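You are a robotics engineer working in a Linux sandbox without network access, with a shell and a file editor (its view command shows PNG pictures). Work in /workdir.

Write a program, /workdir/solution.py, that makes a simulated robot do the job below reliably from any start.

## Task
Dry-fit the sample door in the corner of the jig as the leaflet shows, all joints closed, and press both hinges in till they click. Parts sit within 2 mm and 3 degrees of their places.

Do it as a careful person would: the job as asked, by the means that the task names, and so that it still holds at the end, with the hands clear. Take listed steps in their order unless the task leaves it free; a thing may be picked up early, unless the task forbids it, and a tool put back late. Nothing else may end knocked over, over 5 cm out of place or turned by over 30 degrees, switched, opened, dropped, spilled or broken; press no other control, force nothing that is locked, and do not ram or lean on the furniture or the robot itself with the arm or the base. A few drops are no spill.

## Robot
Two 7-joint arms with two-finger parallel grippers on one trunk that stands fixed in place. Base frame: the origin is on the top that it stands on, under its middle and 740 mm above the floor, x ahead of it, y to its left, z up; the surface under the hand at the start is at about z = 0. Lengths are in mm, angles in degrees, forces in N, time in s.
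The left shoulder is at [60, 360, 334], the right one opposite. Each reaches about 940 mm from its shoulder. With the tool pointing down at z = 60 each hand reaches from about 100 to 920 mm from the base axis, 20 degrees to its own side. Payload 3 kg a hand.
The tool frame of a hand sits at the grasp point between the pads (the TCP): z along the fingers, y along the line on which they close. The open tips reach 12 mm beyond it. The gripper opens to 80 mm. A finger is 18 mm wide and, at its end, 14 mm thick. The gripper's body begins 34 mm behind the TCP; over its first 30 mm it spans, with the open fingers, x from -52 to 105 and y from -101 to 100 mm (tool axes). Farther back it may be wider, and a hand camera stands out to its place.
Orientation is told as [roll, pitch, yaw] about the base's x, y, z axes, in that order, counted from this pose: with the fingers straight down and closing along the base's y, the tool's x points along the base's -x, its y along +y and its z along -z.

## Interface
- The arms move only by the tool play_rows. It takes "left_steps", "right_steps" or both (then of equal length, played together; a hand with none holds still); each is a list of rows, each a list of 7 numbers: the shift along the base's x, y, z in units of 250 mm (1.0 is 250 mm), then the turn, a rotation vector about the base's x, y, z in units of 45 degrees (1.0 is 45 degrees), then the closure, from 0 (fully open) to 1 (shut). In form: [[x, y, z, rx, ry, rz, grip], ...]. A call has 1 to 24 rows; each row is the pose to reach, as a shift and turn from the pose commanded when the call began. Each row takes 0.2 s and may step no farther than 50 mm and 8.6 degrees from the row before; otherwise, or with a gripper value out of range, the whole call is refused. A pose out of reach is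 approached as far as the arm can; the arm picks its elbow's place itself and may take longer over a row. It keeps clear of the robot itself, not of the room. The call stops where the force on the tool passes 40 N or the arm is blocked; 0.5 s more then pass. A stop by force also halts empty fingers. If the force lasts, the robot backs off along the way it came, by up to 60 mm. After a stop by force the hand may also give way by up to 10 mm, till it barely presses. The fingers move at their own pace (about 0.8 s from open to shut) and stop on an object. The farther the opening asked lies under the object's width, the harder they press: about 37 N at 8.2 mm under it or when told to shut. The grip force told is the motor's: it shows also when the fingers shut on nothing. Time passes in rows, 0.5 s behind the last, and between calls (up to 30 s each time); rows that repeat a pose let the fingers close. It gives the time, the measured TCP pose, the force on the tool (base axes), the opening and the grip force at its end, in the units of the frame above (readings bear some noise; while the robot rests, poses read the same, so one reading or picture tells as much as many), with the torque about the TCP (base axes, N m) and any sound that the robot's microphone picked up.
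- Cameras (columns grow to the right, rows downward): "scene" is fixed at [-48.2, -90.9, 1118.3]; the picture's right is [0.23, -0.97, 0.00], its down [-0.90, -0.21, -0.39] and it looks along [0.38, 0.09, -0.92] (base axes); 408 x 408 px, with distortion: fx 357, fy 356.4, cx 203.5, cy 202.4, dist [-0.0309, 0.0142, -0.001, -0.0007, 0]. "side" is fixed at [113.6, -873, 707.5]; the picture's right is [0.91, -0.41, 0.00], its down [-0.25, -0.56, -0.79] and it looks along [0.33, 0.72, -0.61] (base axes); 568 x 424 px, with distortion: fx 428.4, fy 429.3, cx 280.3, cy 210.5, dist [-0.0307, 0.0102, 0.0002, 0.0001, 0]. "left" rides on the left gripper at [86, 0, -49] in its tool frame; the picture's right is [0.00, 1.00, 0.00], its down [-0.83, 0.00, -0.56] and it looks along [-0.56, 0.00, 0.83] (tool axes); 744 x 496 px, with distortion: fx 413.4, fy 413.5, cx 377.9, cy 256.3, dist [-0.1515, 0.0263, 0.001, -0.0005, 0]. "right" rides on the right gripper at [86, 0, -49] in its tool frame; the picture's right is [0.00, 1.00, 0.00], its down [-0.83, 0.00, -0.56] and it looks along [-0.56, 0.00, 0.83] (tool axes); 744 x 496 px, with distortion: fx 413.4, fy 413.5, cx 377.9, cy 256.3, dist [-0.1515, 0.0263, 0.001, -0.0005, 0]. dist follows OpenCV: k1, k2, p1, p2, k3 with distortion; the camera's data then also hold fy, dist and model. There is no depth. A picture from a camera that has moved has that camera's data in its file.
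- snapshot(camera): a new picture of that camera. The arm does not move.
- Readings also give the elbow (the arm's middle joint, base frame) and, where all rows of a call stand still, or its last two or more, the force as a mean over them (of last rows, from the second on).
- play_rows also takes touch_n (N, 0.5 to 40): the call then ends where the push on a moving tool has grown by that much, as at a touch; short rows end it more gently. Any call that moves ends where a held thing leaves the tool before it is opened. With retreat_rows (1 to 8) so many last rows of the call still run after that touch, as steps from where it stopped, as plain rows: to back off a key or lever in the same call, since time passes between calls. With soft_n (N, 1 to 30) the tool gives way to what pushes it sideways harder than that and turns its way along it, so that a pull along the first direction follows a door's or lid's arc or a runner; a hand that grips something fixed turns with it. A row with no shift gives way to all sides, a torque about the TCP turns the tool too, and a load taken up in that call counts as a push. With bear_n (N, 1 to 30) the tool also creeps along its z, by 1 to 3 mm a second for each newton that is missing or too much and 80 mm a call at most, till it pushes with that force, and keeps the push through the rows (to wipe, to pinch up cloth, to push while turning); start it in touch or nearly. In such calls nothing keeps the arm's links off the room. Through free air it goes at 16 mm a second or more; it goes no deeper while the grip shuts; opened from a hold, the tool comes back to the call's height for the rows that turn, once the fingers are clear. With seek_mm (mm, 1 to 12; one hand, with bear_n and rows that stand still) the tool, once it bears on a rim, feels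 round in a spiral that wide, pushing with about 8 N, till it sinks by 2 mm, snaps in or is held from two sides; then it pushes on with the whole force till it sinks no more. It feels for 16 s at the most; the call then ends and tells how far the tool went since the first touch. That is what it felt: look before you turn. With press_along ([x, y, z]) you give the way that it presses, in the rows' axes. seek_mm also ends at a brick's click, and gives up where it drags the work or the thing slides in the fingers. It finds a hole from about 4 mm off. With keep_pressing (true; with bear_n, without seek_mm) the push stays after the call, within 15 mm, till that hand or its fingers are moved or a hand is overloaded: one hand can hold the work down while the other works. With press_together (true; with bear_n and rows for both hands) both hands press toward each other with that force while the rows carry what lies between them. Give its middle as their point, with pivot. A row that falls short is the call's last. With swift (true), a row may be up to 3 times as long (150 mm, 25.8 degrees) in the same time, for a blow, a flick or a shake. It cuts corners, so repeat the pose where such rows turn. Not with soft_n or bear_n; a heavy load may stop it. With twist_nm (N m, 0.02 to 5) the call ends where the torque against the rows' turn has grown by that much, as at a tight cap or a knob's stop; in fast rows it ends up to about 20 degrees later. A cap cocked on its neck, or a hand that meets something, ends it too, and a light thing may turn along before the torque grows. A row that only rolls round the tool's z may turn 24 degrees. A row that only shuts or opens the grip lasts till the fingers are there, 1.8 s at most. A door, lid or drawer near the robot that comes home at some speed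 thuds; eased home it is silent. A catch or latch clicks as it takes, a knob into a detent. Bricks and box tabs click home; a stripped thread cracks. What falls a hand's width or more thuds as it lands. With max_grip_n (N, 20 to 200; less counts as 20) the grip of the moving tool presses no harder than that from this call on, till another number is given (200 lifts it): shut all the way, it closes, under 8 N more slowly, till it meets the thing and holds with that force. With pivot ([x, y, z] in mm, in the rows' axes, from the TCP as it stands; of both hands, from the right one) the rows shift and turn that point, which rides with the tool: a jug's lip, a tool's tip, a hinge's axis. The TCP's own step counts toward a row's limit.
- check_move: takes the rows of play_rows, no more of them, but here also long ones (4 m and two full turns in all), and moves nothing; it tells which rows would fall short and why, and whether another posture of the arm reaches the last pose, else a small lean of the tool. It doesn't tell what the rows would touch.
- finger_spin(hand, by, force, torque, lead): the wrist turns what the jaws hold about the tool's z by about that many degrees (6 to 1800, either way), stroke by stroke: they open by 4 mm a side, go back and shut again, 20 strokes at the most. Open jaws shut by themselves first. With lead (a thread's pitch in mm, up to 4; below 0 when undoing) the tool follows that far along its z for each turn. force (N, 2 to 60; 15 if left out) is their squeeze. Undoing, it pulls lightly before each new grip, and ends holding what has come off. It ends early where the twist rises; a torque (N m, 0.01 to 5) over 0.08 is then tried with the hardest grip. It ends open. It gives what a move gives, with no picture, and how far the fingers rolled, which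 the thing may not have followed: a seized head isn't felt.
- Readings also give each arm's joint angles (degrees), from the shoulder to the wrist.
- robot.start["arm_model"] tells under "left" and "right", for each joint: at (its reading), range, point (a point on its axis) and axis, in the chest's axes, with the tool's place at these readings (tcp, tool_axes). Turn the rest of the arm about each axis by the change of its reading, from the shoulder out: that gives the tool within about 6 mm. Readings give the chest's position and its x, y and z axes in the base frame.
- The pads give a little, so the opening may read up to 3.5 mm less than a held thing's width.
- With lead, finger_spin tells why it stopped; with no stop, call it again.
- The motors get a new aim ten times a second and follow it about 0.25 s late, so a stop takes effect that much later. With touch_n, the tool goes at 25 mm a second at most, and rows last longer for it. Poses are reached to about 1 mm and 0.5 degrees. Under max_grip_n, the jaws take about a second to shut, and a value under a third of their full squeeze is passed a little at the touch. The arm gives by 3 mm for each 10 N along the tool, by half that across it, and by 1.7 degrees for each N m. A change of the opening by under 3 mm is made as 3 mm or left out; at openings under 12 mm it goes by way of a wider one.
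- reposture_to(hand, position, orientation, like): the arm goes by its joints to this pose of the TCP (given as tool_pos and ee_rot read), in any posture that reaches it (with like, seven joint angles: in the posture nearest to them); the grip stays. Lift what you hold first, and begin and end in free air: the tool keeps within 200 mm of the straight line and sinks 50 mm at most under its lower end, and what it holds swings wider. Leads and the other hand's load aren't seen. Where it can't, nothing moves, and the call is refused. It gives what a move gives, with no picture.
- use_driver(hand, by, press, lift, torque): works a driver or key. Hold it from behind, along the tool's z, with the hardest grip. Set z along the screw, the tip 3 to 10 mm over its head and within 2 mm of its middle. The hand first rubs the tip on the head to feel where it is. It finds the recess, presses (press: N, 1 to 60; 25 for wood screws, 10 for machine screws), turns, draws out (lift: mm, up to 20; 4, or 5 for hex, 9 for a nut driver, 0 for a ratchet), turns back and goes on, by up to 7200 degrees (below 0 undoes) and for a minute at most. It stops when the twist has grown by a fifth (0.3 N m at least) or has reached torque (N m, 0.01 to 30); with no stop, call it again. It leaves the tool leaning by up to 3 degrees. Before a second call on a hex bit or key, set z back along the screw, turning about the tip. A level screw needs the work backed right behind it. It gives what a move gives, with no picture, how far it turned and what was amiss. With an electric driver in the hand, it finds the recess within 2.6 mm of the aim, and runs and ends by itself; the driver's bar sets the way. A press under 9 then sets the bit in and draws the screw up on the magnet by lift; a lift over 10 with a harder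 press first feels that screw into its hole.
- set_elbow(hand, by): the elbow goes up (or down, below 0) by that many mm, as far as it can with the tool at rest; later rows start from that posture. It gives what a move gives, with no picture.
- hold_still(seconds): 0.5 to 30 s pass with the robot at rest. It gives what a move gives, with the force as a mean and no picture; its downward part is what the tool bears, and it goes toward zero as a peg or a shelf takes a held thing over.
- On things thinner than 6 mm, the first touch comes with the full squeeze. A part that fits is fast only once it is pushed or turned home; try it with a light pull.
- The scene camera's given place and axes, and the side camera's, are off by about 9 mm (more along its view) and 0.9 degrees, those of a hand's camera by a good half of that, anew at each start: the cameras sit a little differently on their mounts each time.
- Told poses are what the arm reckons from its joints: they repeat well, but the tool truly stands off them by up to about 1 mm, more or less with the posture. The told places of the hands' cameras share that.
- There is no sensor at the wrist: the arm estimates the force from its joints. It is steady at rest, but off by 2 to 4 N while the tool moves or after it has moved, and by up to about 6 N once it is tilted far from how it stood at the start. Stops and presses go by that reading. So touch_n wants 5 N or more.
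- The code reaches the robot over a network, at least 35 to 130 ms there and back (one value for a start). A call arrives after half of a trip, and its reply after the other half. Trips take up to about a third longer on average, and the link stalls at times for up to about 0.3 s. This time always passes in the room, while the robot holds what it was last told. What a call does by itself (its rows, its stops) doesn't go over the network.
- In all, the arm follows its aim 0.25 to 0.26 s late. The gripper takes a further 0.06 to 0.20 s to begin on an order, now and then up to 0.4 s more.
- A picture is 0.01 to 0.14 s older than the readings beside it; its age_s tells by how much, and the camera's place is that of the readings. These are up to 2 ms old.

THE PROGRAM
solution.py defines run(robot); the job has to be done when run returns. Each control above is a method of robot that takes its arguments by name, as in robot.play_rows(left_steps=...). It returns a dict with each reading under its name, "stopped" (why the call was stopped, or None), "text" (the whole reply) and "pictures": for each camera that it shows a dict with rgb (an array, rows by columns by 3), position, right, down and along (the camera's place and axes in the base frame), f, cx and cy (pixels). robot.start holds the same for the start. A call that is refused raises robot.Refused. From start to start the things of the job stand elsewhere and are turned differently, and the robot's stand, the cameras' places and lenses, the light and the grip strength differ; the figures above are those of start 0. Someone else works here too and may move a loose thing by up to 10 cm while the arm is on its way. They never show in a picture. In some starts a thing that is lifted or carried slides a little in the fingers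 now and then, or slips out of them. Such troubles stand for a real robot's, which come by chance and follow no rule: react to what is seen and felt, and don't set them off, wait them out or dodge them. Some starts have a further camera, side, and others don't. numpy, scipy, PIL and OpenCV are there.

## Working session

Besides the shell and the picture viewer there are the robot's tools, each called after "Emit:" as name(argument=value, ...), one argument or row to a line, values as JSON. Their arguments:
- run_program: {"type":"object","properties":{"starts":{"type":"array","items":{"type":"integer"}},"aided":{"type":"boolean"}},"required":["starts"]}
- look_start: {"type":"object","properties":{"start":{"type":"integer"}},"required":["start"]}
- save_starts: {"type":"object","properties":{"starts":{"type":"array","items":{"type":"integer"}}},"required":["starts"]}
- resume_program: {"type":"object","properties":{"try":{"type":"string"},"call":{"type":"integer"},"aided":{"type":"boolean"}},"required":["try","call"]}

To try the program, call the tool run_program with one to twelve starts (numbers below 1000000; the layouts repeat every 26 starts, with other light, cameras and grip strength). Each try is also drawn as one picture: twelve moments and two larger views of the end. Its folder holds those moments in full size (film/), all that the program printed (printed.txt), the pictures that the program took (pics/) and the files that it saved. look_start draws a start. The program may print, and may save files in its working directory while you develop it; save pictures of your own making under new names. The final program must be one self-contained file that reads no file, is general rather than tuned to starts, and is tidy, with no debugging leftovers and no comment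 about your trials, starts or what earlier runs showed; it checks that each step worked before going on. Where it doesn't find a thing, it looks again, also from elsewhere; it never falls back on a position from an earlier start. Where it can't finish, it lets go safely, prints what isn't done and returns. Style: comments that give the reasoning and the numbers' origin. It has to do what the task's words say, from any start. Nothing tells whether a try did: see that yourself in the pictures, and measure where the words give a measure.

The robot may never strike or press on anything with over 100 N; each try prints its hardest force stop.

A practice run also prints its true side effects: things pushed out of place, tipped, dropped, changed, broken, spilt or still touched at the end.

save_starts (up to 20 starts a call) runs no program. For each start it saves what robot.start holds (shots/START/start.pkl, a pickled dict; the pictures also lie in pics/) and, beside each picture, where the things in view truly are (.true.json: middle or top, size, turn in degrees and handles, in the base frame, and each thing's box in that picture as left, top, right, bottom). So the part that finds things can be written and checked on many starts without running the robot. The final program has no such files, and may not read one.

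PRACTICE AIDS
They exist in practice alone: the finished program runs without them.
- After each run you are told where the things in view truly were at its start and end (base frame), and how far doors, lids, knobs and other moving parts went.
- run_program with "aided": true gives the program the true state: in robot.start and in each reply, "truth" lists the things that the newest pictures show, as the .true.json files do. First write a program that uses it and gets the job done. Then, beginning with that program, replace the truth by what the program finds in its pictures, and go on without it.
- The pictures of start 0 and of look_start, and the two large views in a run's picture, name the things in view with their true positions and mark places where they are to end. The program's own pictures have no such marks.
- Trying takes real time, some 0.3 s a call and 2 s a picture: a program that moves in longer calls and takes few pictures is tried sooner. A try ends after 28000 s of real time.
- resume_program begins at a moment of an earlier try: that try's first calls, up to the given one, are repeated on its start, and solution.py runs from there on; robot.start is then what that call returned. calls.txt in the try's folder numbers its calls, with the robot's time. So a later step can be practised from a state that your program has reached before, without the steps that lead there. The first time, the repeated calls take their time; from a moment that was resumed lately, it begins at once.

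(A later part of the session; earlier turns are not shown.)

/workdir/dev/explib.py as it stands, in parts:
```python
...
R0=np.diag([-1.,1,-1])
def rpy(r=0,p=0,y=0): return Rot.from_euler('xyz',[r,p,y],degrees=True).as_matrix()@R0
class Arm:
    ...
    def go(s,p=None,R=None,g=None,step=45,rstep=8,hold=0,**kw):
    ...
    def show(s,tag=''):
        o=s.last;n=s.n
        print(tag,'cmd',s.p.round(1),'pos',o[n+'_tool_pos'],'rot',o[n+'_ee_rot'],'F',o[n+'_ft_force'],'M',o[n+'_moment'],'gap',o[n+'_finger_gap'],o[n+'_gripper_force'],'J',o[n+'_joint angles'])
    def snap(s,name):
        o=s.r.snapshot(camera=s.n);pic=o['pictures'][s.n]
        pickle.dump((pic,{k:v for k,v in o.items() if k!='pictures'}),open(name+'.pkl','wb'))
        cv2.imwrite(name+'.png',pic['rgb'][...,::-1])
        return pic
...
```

View /tmp/l.png

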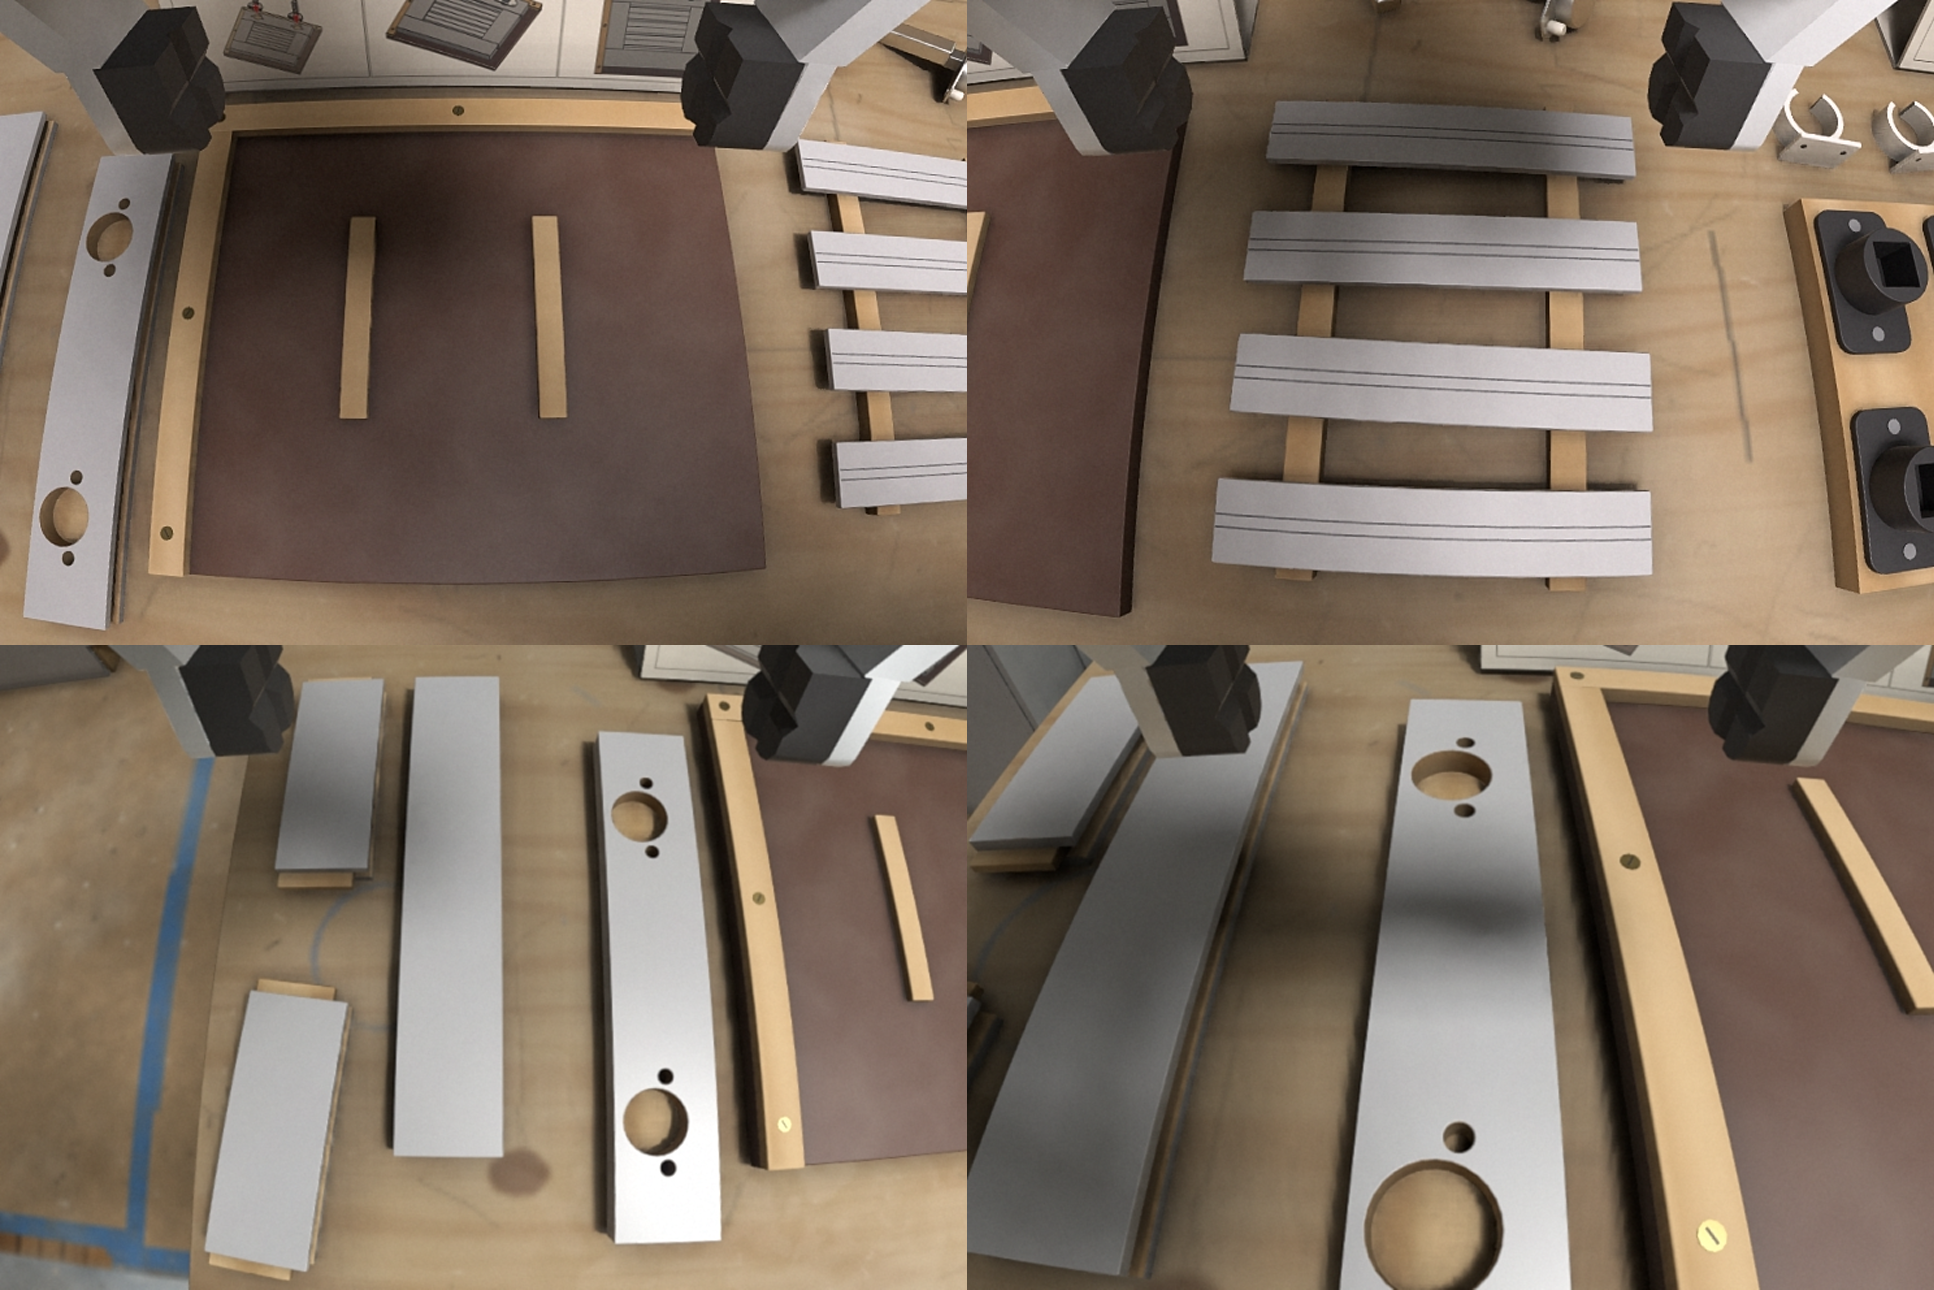

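View /tmp/l2.png

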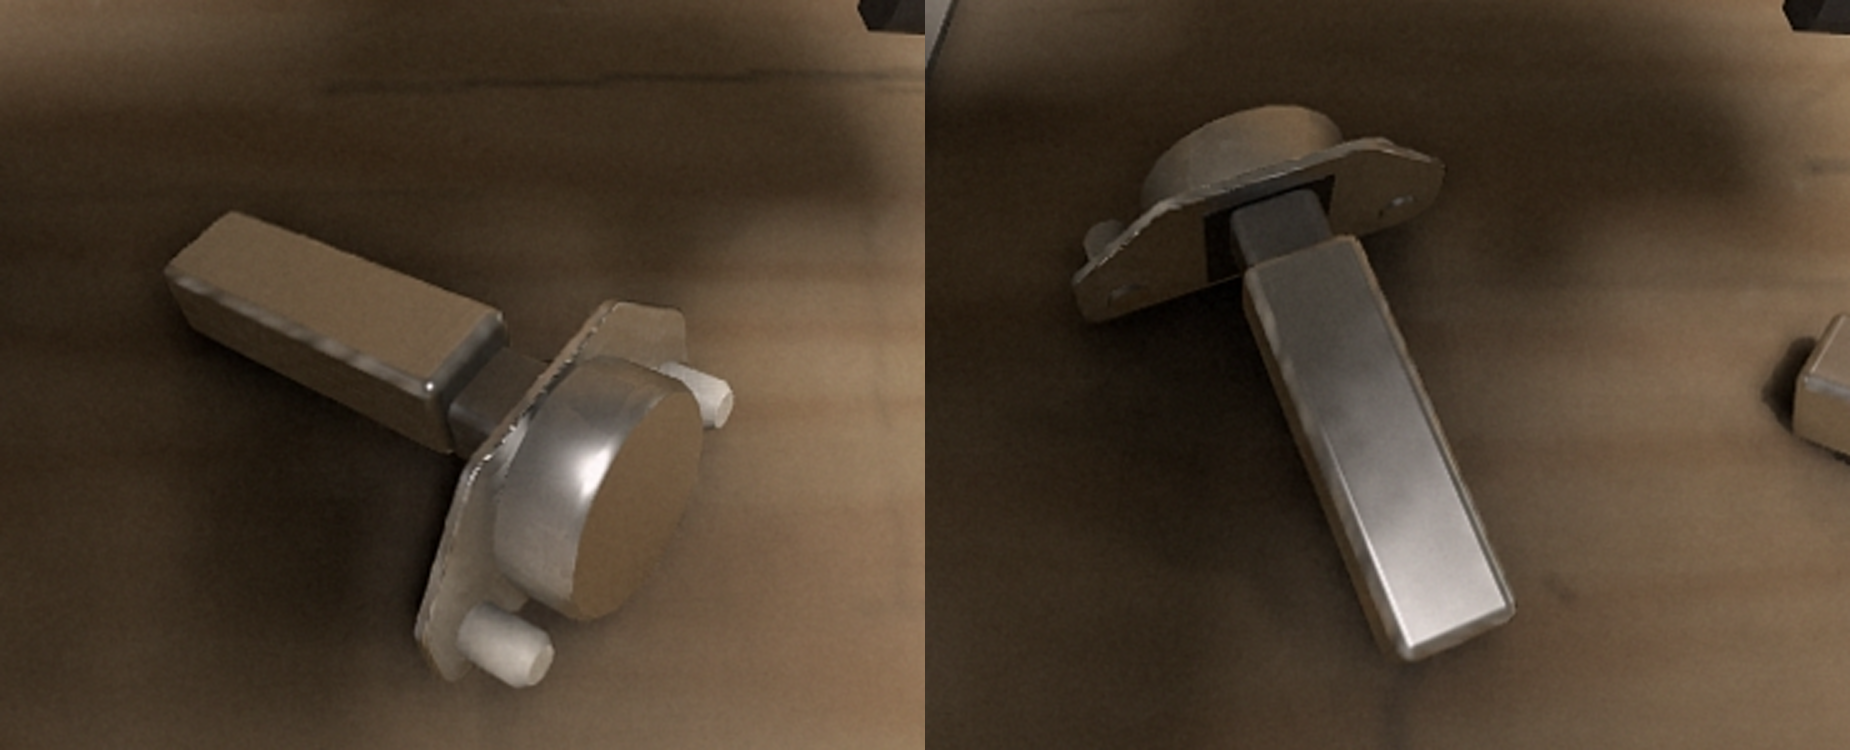

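```bash
cd /workdir; cat > /tmp/main.py <<'E'
def run(robot):
    L=Arm(robot,'left');R=Arm(robot,'right')
    L.go([400,500,330])
    R.go([380,-445,260]);R.go([380,-50,260])
    k=0
    def look(A,t,d,tilt,yaw):
        nonlocal k
        A.look(t,d,tilt,yaw,f'{A.n[0]}{k:02d}');k+=1
    for t,d,tilt,yaw in [([370,-50,10],380,20,0),([370,-50,10],380,34,45),([370,-50,10],380,34,90),([370,-50,10],380,34,135),([370,-50,10],380,30,90),([370,-50,10],380,30,0),([370,-50,10],380,34,-45),([370,-50,10],380,34,-90),([370,-50,10],300,10,0),
          ([450,60,15],200,34,0),([330,60,15],170,50,90),([260,100,15],170,45,60),([400,-100,15],170,45,0),([330,-100,15],170,50,0),([480,-190,15],190,45,60),([260,-190,10],170,45,60)]:
        look(R,t,d,tilt,yaw)
    R.go([400,-300,250],rpy(0,0,0))
    for t,d,tilt,yaw in [([601,-446,15],170,34,0),([601,-446,15],160,55,-38),([601,-446,15],160,55,52),([601,-446,15],190,5,0),([601,-446,15],160,50,110),([601,-446,15],190,20,0),([601,-446,15],160,50,-100),([623,-334,15],170,34,-60),([623,-334,15],160,55,-20),([623,-334,15],190,5,0)]:
        look(R,t,d,tilt,yaw)
    R.go([450,-400,300],rpy(0,0,0))
    for t,d,tilt,yaw in [([400,300,10],420,25,0),([400,300,10],380,34,60),([400,300,10],380,34,0),([400,300,10],380,34,-60),([400,340,10],170,55,30),([400,382,10],160,55,0),([460,382,10],200,10,0),([460,382,10],170,55,70),([520,330,10],160,50,70),([430,184,10],200,10,0),([430,184,10],170,45,0)]:
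        look(L,t,d,tilt,yaw)
    L.go([400,250,300],rpy(0,0,0))
    R.go([450,-150,300])
    R.go([400,-100,200],rpy(0,0,0))
    L.go([400,150,230],rpy(0,-40,-90));L.show();L.snap('g0')
    R.go(None,rpy(0,0,90));L.snap('g1')
    R.go(g=1,hold=6);R.show();L.snap('g2')
    R.go(None,rpy(0,0,0));L.snap('g3');R.snap('g4')
    R.go(g=.5,hold=6);R.show();R.snap('g5')
    print(robot.check_move(left_steps=[[0,0,0,0,0,1,0],[-1,1,0,0,0,2,0]]))
E
cat dev/explib.py /tmp/main.py > solution.py
```

```text
(no output)
```

Emit:
run_program(
  starts=[0],
)

```text
start 0: the program ran to its end; ended at 122 s after 94 calls; force stops 0; side effects: none; picture: runs/005_start0/film.png
truly, at the start (base frame, mm): bored stile middle [335.0, 184.0, 10.0], turned -1.0 degrees; door rail middle [240.0, 395.0, 10.0], turned -6.0 degrees; door rail middle [460.0, 382.0, 10.0], turned 0.0 degrees; plain stile middle [380.0, 303.0, 10.0], turned 0.0 degrees; beaded slat middle [265.0, -380.0, 15.0], turned -92.0 degrees; beaded slat middle [335.0, -385.0, 15.0], turned -93.0 degrees; beaded slat middle [405.0, -386.0, 15.0], turned -92.0 degrees; beaded slat middle [475.0, -391.0, 15.0], turned -93.0 degrees; cup hinge middle [623.0, -334.0, 9.0], turned -67.0 degrees; cup hinge middle [601.0, -446.0, 9.0], turned 142.0 degrees; leaflet middle [642.0, -49.0, 133.0], turned -90.0 degrees; slat rest middle [370.0, -384.0, 6.0], turned -93.0 degrees; toe kick clip middle [495.0, -621.0, 14.0], turned -96.0 degrees; leg mount middle [387.0, -622.0, 28.0], turned 0.0 degrees; toe kick clip middle [496.0, -702.0, 14.0], turned -82.0 degrees; leg mount middle [387.0, -702.0, 28.0], turned 0.0 degrees
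truly, at the end (base frame, mm): bored stile middle [335.0, 184.0, 10.0], turned -1.0 degrees; door rail middle [240.0, 395.0, 10.0], turned -6.0 degrees; door rail middle [460.0, 382.0, 10.0], turned 0.0 degrees; plain stile middle [380.0, 303.0, 10.0], turned 0.0 degrees; beaded slat middle [265.0, -380.0, 15.0], turned -92.0 degrees; beaded slat middle [335.0, -385.0, 15.0], turned -93.0 degrees; beaded slat middle [405.0, -386.0, 15.0], turned -92.0 degrees; beaded slat middle [475.0, -391.0, 15.0], turned -93.0 degrees; cup hinge middle [623.0, -334.0, 9.0], turned -67.0 degrees; cup hinge middle [601.0, -446.0, 9.0], turned 142.0 degrees; leaflet middle [634.0, -10.0, 133.0], turned -92.0 degrees; slat rest middle [370.0, -384.0, 6.0], turned -93.0 degrees
truly, parts that move: moisture meter power button slides from 0 (shut) to 3 (open) mm: -0 at the start, -0 to -0 on the way, -0 at the end; palm sander switch turns from 0 (shut) to 50 (open) degrees: -0 at the start, -0 to -0 on the way, -0 at the end; sander pad turns from 0 (shut) to 360 (open) degrees: -0 at the start, -0 to -0 on the way, -0 at the end
.1] rot [0.1, 0.0, -60.3] F [-1.1, -1.0, -0.2] M [0.05, -0.08, -0.07] gap 80.0 0.0 J [-27.6, -49.7, 18.4, 168.1, 16.0, 61.0, -83.7]
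l30 cmd [363.9 319.1  92.1] pos [346.3, 378.5, 210.0] rot [4.1, -7.3, -28.8] F [0.1, 0.5, 0.1] M [-0.1, -0.05, -0.1] gap 80.0 0.1 J [-49.0, -66.1, 59.6, 173.9, 63.8, 63.2, -74.5]
l31 cmd [366.5 382.   86.4] pos [349.0, 441.9, 204.2] rot [3.7, -7.4, -59.0] F [1.0, -0.9, -2.5] M [0.07, 0.03, -0.01] gap 80.0 0.0 J [-60.8, -50.7, 52.2, 170.8, 56.9, 56.2, -116.4]
l32 cmd [483.2 382.  127.1] pos [466.1, 441.7, 245.7] rot [-34.8, 16.1, -61.9] F [-0.8, 1.6, -2.0] M [-0.34, 0.21, 0.02] gap 80.0 0.0 J [-116.2, -30.9, 99.7, 120.8, 18.7, 93.1, -88.1]
l33 cmd [445.7 342.8  92.1] pos [428.1, 402.2, 210.1] rot [4.1, -7.0, 11.3] F [-0.1, -0.3, -0.2] M [-0.01, 0.05, 0.05] gap 80.0 0.1 J [-70.8, -58.9, 73.2, 158.5, 64.0, 59.1, -37.4]
l34 cmd [510.9 304.9  89. ] pos [493.0, 364.5, 207.7] rot [-0.1, -4.6, 11.7] F [-0.4, 1.0, -0.8] M [-0.14, 0.03, 0.0] gap 80.0 0.0 J [-80.1, -53.7, 80.4, 146.3, 63.8, 61.5, -32.6]
l35 cmd [453.2 184.  127.1] pos [436.0, 243.7, 245.7] rot [-35.0, 16.0, -62.0] F [0.1, 2.0, -1.7] M [-0.34, 0.15, 0.05] gap 80.0 0.0 J [-86.7, -30.0, 92.3, 125.8, 30.8, 96.3, -70.5]
l36 cmd [403.2 184.   98.1] pos [385.2, 243.5, 216.7] rot [-4.4, -2.0, -58.0] F [-0.9, 1.0, -0.8] M [-0.14, -0.02, -0.05] gap 80.0 0.1 J [-42.8, -49.4, 63.8, 158.1, 54.0, 65.3, -79.9]
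 cmd [400. 150. 230.] pos [382.6, 209.3, 348.3] rot [20.7, -16.7, -152.5] F [-0.8, 1.4, 1.3] M [0.01, -0.05, 0.1] gap 80.0 0.1 J [-19.4, -41.4, 27.4, 151.0, 45.2, 77.0, -162.8]
 cmd [ 400. -100.  200.] pos [399.9, -100.3, 199.4] rot [0.1, -0.1, 89.9] F [-1.1, -0.8, 0.8] M [-0.01, -0.27, -0.09] gap 0.0 25.9 J [-42.1, -42.4, 80.8, 145.8, 52.9, 56.7, -90.3]
 cmd [ 400. -100.  200.] pos [400.2, -100.1, 199.3] rot [-0.1, -0.1, 0.0] F [-0.4, -0.9, -0.4] M [-0.12, 0.04, -0.11] gap 39.9 0.1 J [-45.7, -59.0, 81.9, 144.2, 64.7, 69.5, -7.5]
{'stopped': None, 'text': 'left hand would fall short: row 2 (row 2: joint 2, 4 at its end (1 is at the shoulder); short by 221.0 mm and 28.0 degrees; no clear posture reaches the last pose from here; it does with the tool turned by [-13.0, 25.0, -9.0] degrees about the base axes)', 'left hand would fall short': 'row 2 (row 2: joint 2, 4 at its end (1 is at the shoulder); short by 221.0 mm and 28.0 degrees; no clear posture reaches the last pose from here; it does with the tool turned by [-13.0, 25.0, -9.0] degrees about the base axes)', 'pictures': {}}
```

```bash
cd /workdir/runs/005_start0; cut -c1-110 printed.txt | head -32;  python3 -c "
import cv2,numpy as np
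r=lambda n:cv2.putText(cv2.resize(cv2.imread(n+'.png')[::-1,::-1],None,fx=.64,fy=.64,interpolation=cv2.INTER_AREA),n,(5,20),0,.7,(0,255,0),2)
ns=['r%02d'%i for i in range(16)]
cv2.imwrite('/tmp/l.png',np.vstack([np.hstack([r(n) for n in ns[i:i+4]]) for i in range(0,16,4)]))
r=lambda n:cv2.putText(cv2.resize(cv2.imread(n+'.png')[::-1,::-1][110:390,220:520],None,fx=1.25,fy=1.25,interpolation=cv2.INTER_CUBIC),n,(5,20),0,.7,(0,255,0),2)
ns=['r%02d'%i for i in range(16,26)]
cv2.imwrite('/tmp/l2.png',np.vstack([np.hstack([r(n) for n in ns[i:i+5]]) for i in range(0,10,5)]))
"
```

```text
r00 cmd [310.4 -50.  298.2] pos [309.7, -50.1, 298.7] rot [0.1, 13.8, -0.1] F [0.9, -0.7, -0.8] M [0.1, 0.07, 
r01 cmd [ 279.8 -140.2  275.3] pos [280.0, -140.9, 275.3] rot [0.1, 0.0, 45.0] F [0.9, -0.4, 0.0] M [-0.03, 0.
r02 cmd [ 370.  -177.6  275.3] pos [369.5, -177.9, 275.0] rot [0.4, -0.1, 90.3] F [0.5, -1.0, 0.7] M [-0.06, 0
r03 cmd [ 460.2 -140.2  275.3] pos [460.0, -140.2, 275.1] rot [0.1, 0.1, 135.3] F [-0.9, -0.5, 1.1] M [-0.1, -
r04 cmd [ 370.  -158.7  283.5] pos [369.8, -159.0, 283.9] rot [-0.2, 3.8, 89.9] F [1.1, -0.9, 0.7] M [-0.01, 0
r05 cmd [261.3 -50.  283.5] pos [260.5, -50.4, 282.9] rot [0.1, 3.9, -0.1] F [1.1, -0.5, 1.1] M [0.01, 0.09, 0
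r06 cmd [279.8  40.2 275.3] pos [279.6, 40.2, 274.9] rot [0.1, -0.1, -45.1] F [-0.2, -0.8, 1.5] M [-0.01, -0.0
r07 cmd [370.   77.6 275.3] pos [369.9, 77.1, 275.4] rot [-0.1, 0.1, -90.1] F [-0.1, -0.9, 0.8] M [-0.24, 0.06
r08 cmd [375.5 -50.  225.5] pos [375.4, -50.3, 225.2] rot [0.2, 24.1, 0.2] F [0.4, 0.6, 0.0] M [-0.11, 0.03, -
r09 cmd [423.6  60.  131.4] pos [423.8, 58.9, 132.2] rot [0.0, -0.1, 0.2] F [1.1, -1.8, 0.3] M [0.05, 0.06, -0
r10 cmd [330.   25.6 100.4] pos [330.2, 24.6, 101.1] rot [-0.1, -16.0, 90.0] F [0.3, -1.5, 1.7] M [0.16, 0.07,
r11 cmd [246.6  76.8 103.1] pos [246.5, 76.0, 104.0] rot [-0.2, -10.9, 59.9] F [-0.1, -1.5, 1.1] M [0.19, 0.1,
r12 cmd [ 373.2 -100.   103.1] pos [373.2, -100.5, 103.3] rot [-0.2, -11.1, 0.1] F [-1.0, -0.2, 1.3] M [-0.15,
r13 cmd [ 295.6 -100.   100.4] pos [295.0, -100.1, 100.8] rot [0.2, -16.2, -0.2] F [1.4, -1.7, 1.1] M [0.03, 0
r14 cmd [ 459.5 -225.5  117.2] pos [459.2, -226.1, 117.0] rot [0.1, -11.1, 60.0] F [-0.1, 0.7, 0.8] M [-0.42, 
r15 cmd [ 246.6 -213.2   98.1] pos [298.8, -216.5, 102.6] rot [0.0, -11.2, 59.8] F [0.9, -0.9, 0.7] M [0.11, 0
r16 cmd [ 591.5 -446.   106.6] pos [644.0, -448.3, 110.7] rot [0.0, 0.3, 0.0] F [0.1, -1.7, 0.8] M [-0.08, 0.1
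r17 cmd [ 574.6 -425.4   91.4] pos [626.6, -428.1, 96.2] rot [0.0, -20.8, -38.3] F [0.3, -1.2, 1.0] M [0.3, -0
r18 cmd [ 580.4 -472.4   91.4] pos [632.2, -475.2, 95.7] rot [-0.1, -20.9, 52.1] F [-1.0, -0.2, -0.1] M [0.04,
r19 cmd [ 635.2 -446.   119.6] pos [687.7, -448.1, 123.7] rot [-0.3, 29.2, 0.0] F [0.8, -1.4, -1.0] M [-0.14, 
r20 cmd [ 610.1 -471.1   94. ] pos [662.6, -474.2, 98.5] rot [-0.1, -16.0, 110.1] F [1.3, -1.2, -0.2] M [0.11,
r21 cmd [ 607.  -446.   124.9] pos [659.5, -448.8, 129.4] rot [0.0, 14.1, -0.2] F [0.4, -0.4, 0.7] M [-0.23, 0
STOP stopped in row 13 (right hand): the arm was blocked; the commanded pose is now the measured one
r22 cmd [ 658.2 -426.7  103.9] pos [658.2, -426.7, 103.9] rot [-3.9, -11.7, -83.3] F [1.7, 0.2, 0.4] M [-0.21,
r23 cmd [ 618.2 -325.7  106.6] pos [617.3, -325.4, 105.8] rot [0.0, -0.1, -60.1] F [-0.1, -1.7, 0.7] M [0.07, 
r24 cmd [ 591.5 -322.5   91.4] pos [590.9, -322.6, 90.5] rot [0.1, -21.3, -20.0] F [1.2, -1.5, 2.7] M [0.22, 0
r25 cmd [ 657.2 -334.   119.6] pos [657.4, -334.2, 119.4] rot [-0.4, 29.2, -0.2] F [1.0, -0.2, -0.3] M [-0.19,
l26 cmd [298.5 300.  328.1] pos [299.3, 299.5, 327.7] rot [0.2, 8.7, 0.0] F [-2.1, 2.0, -1.5] M [-0.29, -0.14,
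l27 cmd [336.2 189.5 275.3] pos [337.0, 190.1, 275.3] rot [0.2, 0.0, 60.0] F [-0.2, -0.4, 0.2] M [-0.01, -0.05
l28 cmd [272.4 300.  275.3] pos [272.7, 300.1, 275.3] rot [-0.1, -0.3, -0.4] F [0.4, -1.5, -0.4] M [0.22, -0.0
l29 cmd [336.2 410.5 275.3] pos [337.1, 411.3, 275.1] rot [0.1, 0.0, -60.3] F [-1.1, -1.0, -0.2] M [0.05, -0.0
l30 cmd [363.9 319.1  92.1] pos [346.3, 378.5, 210.0] rot [4.1, -7.3, -28.8] F [0.1, 0.5, 0.1] M [-0.1, -0.05,
```

View /tmp/l.png

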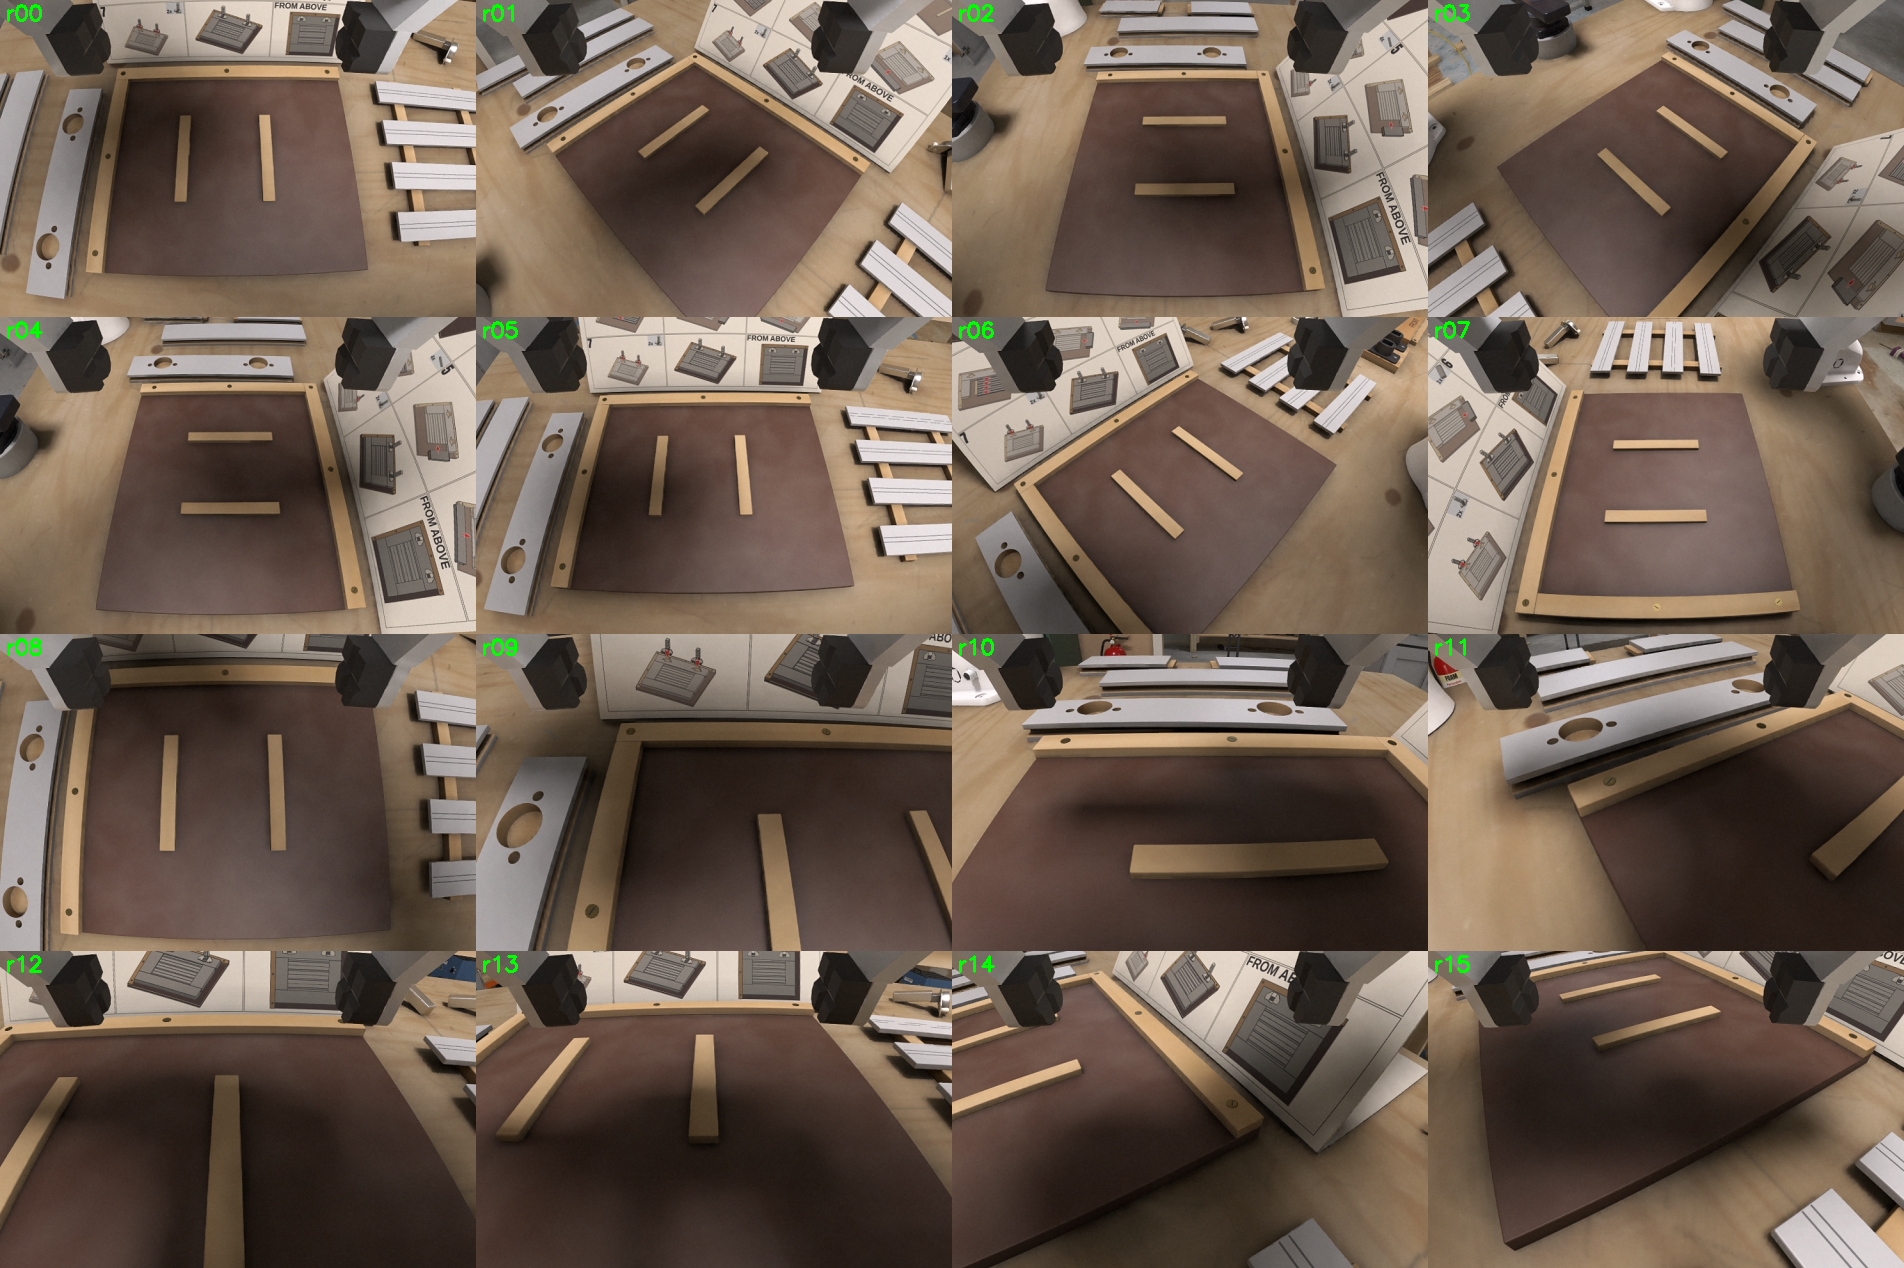

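View /tmp/l2.png

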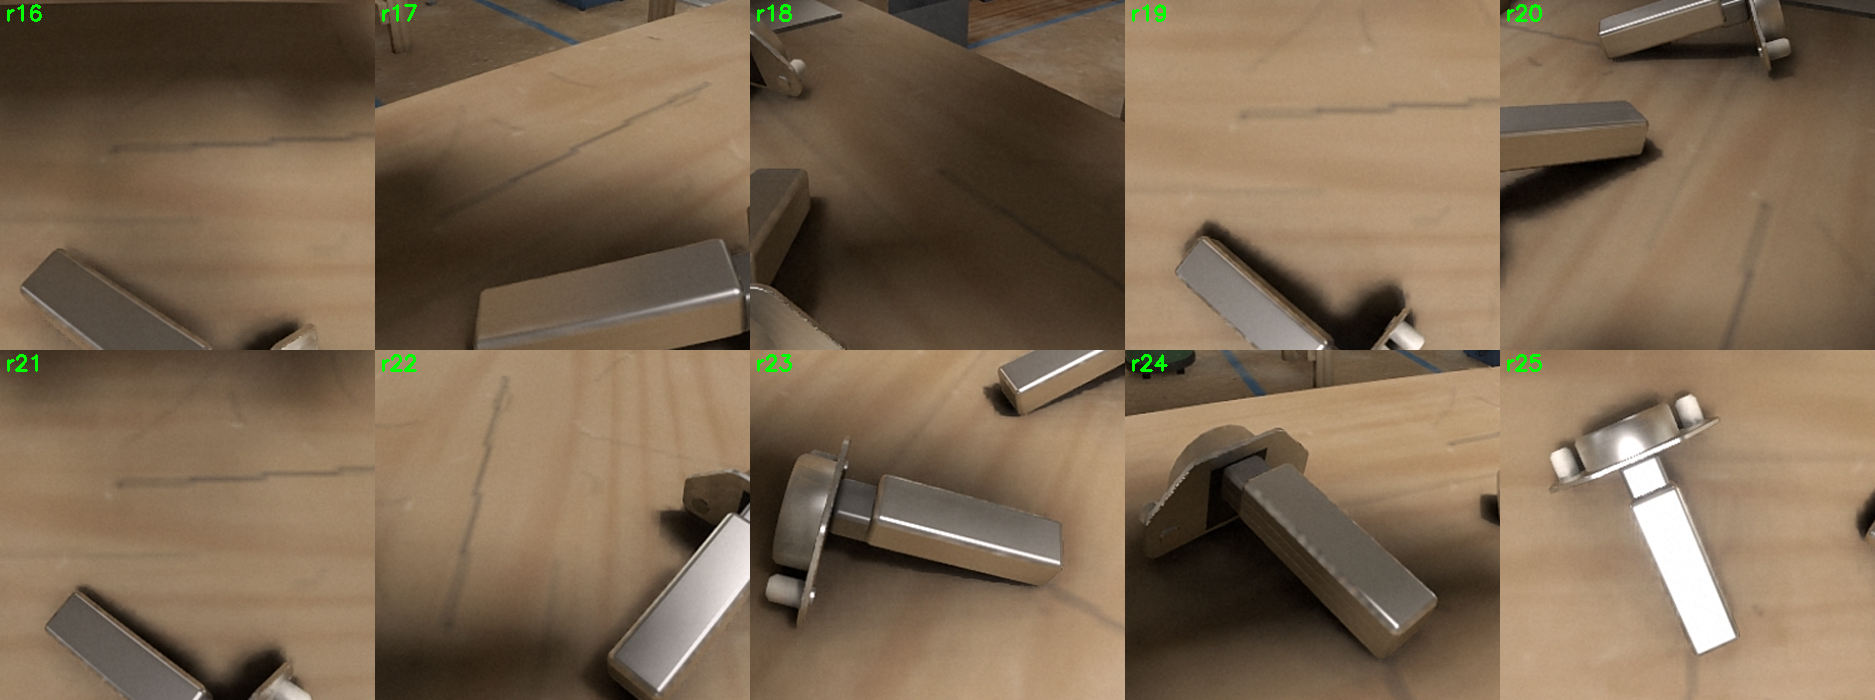

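```bash
cd /workdir; cat > dev/mz.py <<'E'
import numpy as np,cv2,pickle
from scipy.spatial.transform import Rotation as Rot
from scipy.ndimage import map_coordinates
from scipy.optimize import least_squares
class V:
    def __init__(s,f):
        pic,s.o=pickle.load(open(f,'rb'));s.pic=pic;s.rgb=pic['rgb']
        R=np.array([pic['right'],pic['down'],pic['along']]).T;u,_,vt=np.linalg.svd(R);s.R0=u@vt;s.c0=np.array(pic['position'])
        s.K=np.array([[pic['f'],0,pic['cx']],[0,pic['fy'],pic['cy']],[0,0,1]]);s.d=np.array(pic['dist']);s.he(np.zeros(6))
        s.im=cv2.GaussianBlur(s.rgb.astype(np.float32),(0,0),.6)
    def he(s,h):
        s.R=s.R0@Rot.from_rotvec(h[3:],degrees=True).as_matrix();s.c=s.c0+s.R0@h[:3]
    def proj(s,P):
        q=(np.asarray(P,float)-s.c)@s.R;z=np.maximum(q[...,2],1);x=q[...,0]/z;y=q[...,1]/z;r=x*x+y*y;k1,k2,p1,p2,k3=s.d
        f=1+k1*r+k2*r*r
        return np.stack([(x*f+2*p1*x*y+p2*(r+2*x*x))*s.K[0,0]+s.K[0,2],(y*f+p1*(r+2*y*y)+2*p2*x*y)*s.K[1,1]+s.K[1,2]],-1)
    def ray(s,uv):
        n=cv2.undistortPointsIter(np.array(uv,float).reshape(-1,1,2),s.K,s.d,None,None,(3,30,1e-8))[:,0]
        return np.c_[n,np.ones(len(n))]@s.R.T
    def back(s,uv,z):
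        d=s.ray(uv);return s.c+d*((z-s.c[2])/d[:,2])[:,None]
    def ortho(s,x0,x1,y0,y1,z,res):
        X,Y=np.meshgrid(np.arange(x1,x0,-res),np.arange(y1,y0,-res),indexing='ij')
        uv=s.proj(np.stack([X,Y,X*0+z],-1)).astype(np.float32)
        return cv2.remap(s.rgb,uv[...,0],uv[...,1],cv2.INTER_CUBIC)
    def edges(s,P,T,rng,sign=None):
        uv=s.proj(P);t=s.proj(P+T*.5)-uv;t/=np.linalg.norm(t,axis=1)[:,None];n=np.c_[-t[:,1],t[:,0]]
        o=np.arange(-rng-1,rng+1.01,.25)
        pr=0
        for a in (-1.5,0,1.5):
            q=uv[:,None]+n[:,None]*o[None,:,None]+t[:,None]*a
            pr=pr+np.stack([map_coordinates(s.im[...,c],[q[...,1],q[...,0]],order=1) for c in range(3)],-1)/3
        g=np.linalg.norm(pr[:,6:]-pr[:,:-6],axis=-1);oo=o[3:-3]
        k=g[:,1:-1].argmax(1)+1;i=np.arange(len(k));a,b,c=g[i,k-1],g[i,k],g[i,k+1]
        off=oo[k]+.25*np.clip(.5*(a-c)/(a-2*b+c-1e-9),-1,1)
        h,w=s.rgb.shape[:2]
        ok=(b>10)&(b>=a)&(b>=c)&(uv[:,0]>8)&(uv[:,0]<w-8)&(uv[:,1]>8)&(uv[:,1]<h-8)&~((uv[:,1]>370)&((uv[:,0]<230)|(uv[:,0]>510)))
        return uv+n*off[:,None],n,ok
def grid(im,x1,y1,res,step=50):
    im=im.copy()
    for x in range(int(x1//step*step),int(x1-im.shape[0]*res),-step):
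        r=int((x1-x)/res);cv2.line(im,(0,r),(12,r),(0,255,0));cv2.putText(im,str(x),(14,r+4),0,.4,(0,255,0))
    for y in range(int(y1//step*step),int(y1-im.shape[1]*res),-step):
        c=int((y1-y)/res);cv2.line(im,(c,0),(c,12),(0,255,0));cv2.putText(im,str(y),(c-12,24),0,.4,(0,255,0))
    return im
E
cat > /tmp/a.py <<'E'
import sys;sys.path.insert(0,'dev')
from mz import *
v=V('runs/005_start0/r00.pkl')
cv2.imwrite('/tmp/l.png',grid(v.ortho(200,560,-250,170,18,.5),560,170,.5)[...,::-1])
E
python3 /tmp/a.py
```

```text
(no output)
```

View /tmp/l.png

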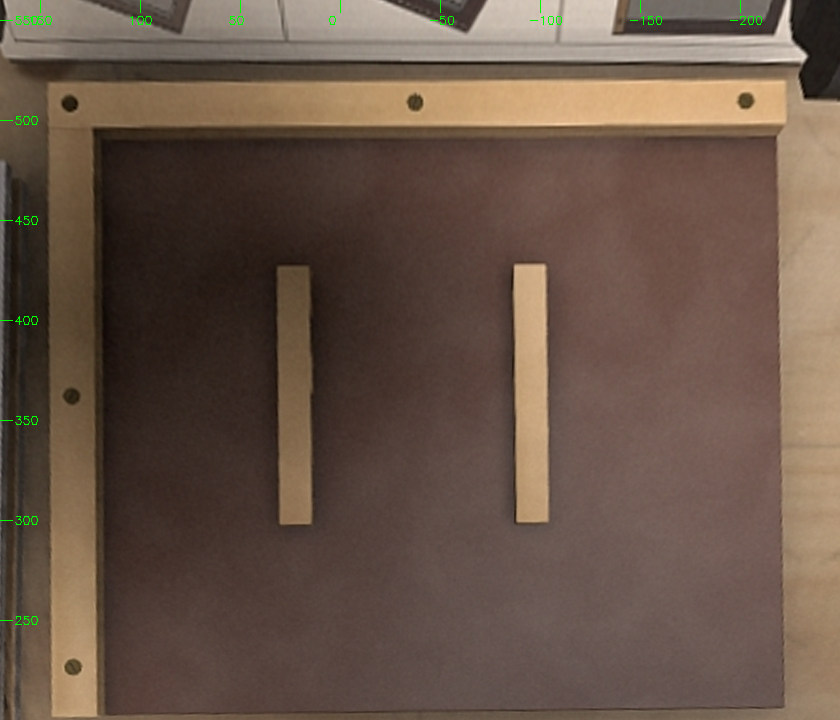

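```bash
cd /workdir; cat > /tmp/a.py <<'E'
import sys;sys.path.insert(0,'dev')
from mz import *
vs=[V('runs/005_start0/r%02d.pkl'%i) for i in list(range(14))]
names='x y yaw zb zf zt fw A B a0 a1 b0 b1 b2 b3'.split()
p0=np.array([495,121,.3,12,22,18,22,290,340,68,197,91,107,209,225.]+[0]*6)
def segs(p,c):
    x,y,yaw,zb,zf,zt,fw,A,B,a0,a1,b0,b1,b2,b3=p[:15]
    S=[]
    def box(a0,a1,b0,b1,z,skip=()):
        for k,(s,n) in enumerate([([(a0,b0),(a0,b1)],(-1,0)),([(a1,b0),(a1,b1)],(1,0)),([(a0,b0),(a1,b0)],(0,-1)),([(a0,b1),(a1,b1)],(0,1))]):
            if k not in skip:S.append((np.array([[*s[0],z],[*s[1],z]]),np.array([*n,0.])))
    box(a0,a1,b0,b1,zt);box(a0,a1,b2,b3,zt);box(0,A,0,B,zb,(0,2));box(-fw,0,0,B,zf,(2,3));box(0,A,-fw,0,zf,(0,1))
    R=Rot.from_euler('z',180+yaw,degrees=True).as_matrix()
    return [(s@R.T+[x,y,0],R@n) for s,n in S]
def pts(p,c):
    P=[];T=[];N=[];I=[]
    for i,(s,n) in enumerate(segs(p,c)):
        m=6 if i in(0,1,4,5) else 20
        t=np.linspace(.15,.85,m)[:,None];P.append(s[0]+t*(s[1]-s[0]));d=s[1]-s[0];T+=[d/np.linalg.norm(d)]*m;N+=[n]*m;I+=[i]*m
    return np.vstack(P),np.array(T),np.array(N),np.array(I)
p=p0.copy()
for rng in (12,9,6,4,3,2,2,2):
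    obs=[]
    for v in vs:
        v.he(p[15:]);P,T,N,I=pts(p,v.c);e,n,ok=v.edges(P,T,rng)
        ok&=((v.c-P)*N).sum(1)<0
        obs.append((e,n,ok))
    def res(q):
        r=[]
        P=pts(q,None)[0]
        for v,(e,n,ok) in zip(vs,obs):
            v.he(q[15:]);r.append(((v.proj(P)-e)*n).sum(1)[ok])
        return np.concatenate(r+[(q-p0)*(.05 if rng<5 else 1.)])
    o=least_squares(res,p,loss='cauchy',f_scale=rng/4);p=o.x
    print(rng,np.median(abs(o.fun)).round(2),len(o.fun))
print(dict(zip(names,p.round(2).tolist())),p[15:].round(2))
np.save('dev/he0_right.npy',p[15:])
P=pts(p,None)[0]
for v,(e,n,ok) in zip(vs,obs):
    r=((v.proj(P)-e)*n).sum(1)[ok];print(len(r),np.median(abs(r)).round(2),end='; ')
E
python3 /tmp/a.py; cd runs/005_start0;  python3 -c "
import cv2,numpy as np
r=lambda n:cv2.putText(cv2.resize(cv2.imread(n+'.png')[::-1,::-1],None,fx=.64,fy=.64,interpolation=cv2.INTER_AREA),n,(5,20),0,.7,(0,255,0),2)
ns=['g%d'%i for i in range(6)]+['l32','l33']
cv2.imwrite('/tmp/l.png',np.vstack([np.hstack([r(n) for n in ns[i:i+4]]) for i in range(0,8,4)]))"
```

```text
12 0.43 1247
9 0.22 1525
6 0.17 1545
4 0.15 1548
3 0.15 1537
2 0.14 1544
2 0.14 1545
2 0.14 1544
{'x': 500.41, 'y': 109.82, 'yaw': 0.1, 'zb': 12.0, 'zf': 21.73, 'zt': 18.74, 'fw': 21.73, 'A': 284.12, 'B': 335.22, 'a0': 66.03, 'a1': 191.83, 'b0': 87.13, 'b1': 102.86, 'b2': 202.23, 'b3': 218.02} [-2.93  5.06 12.52 -0.46 -0.52  0.27]
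132 0.21; 129 0.13; 124 0.17; 151 0.13; 124 0.16; 112 0.14; 128 0.16; 144 0.11; 140 0.16; 61 0.11; 57 0.16; 33 0.19; 86 0.11; 102 0.12; 
```

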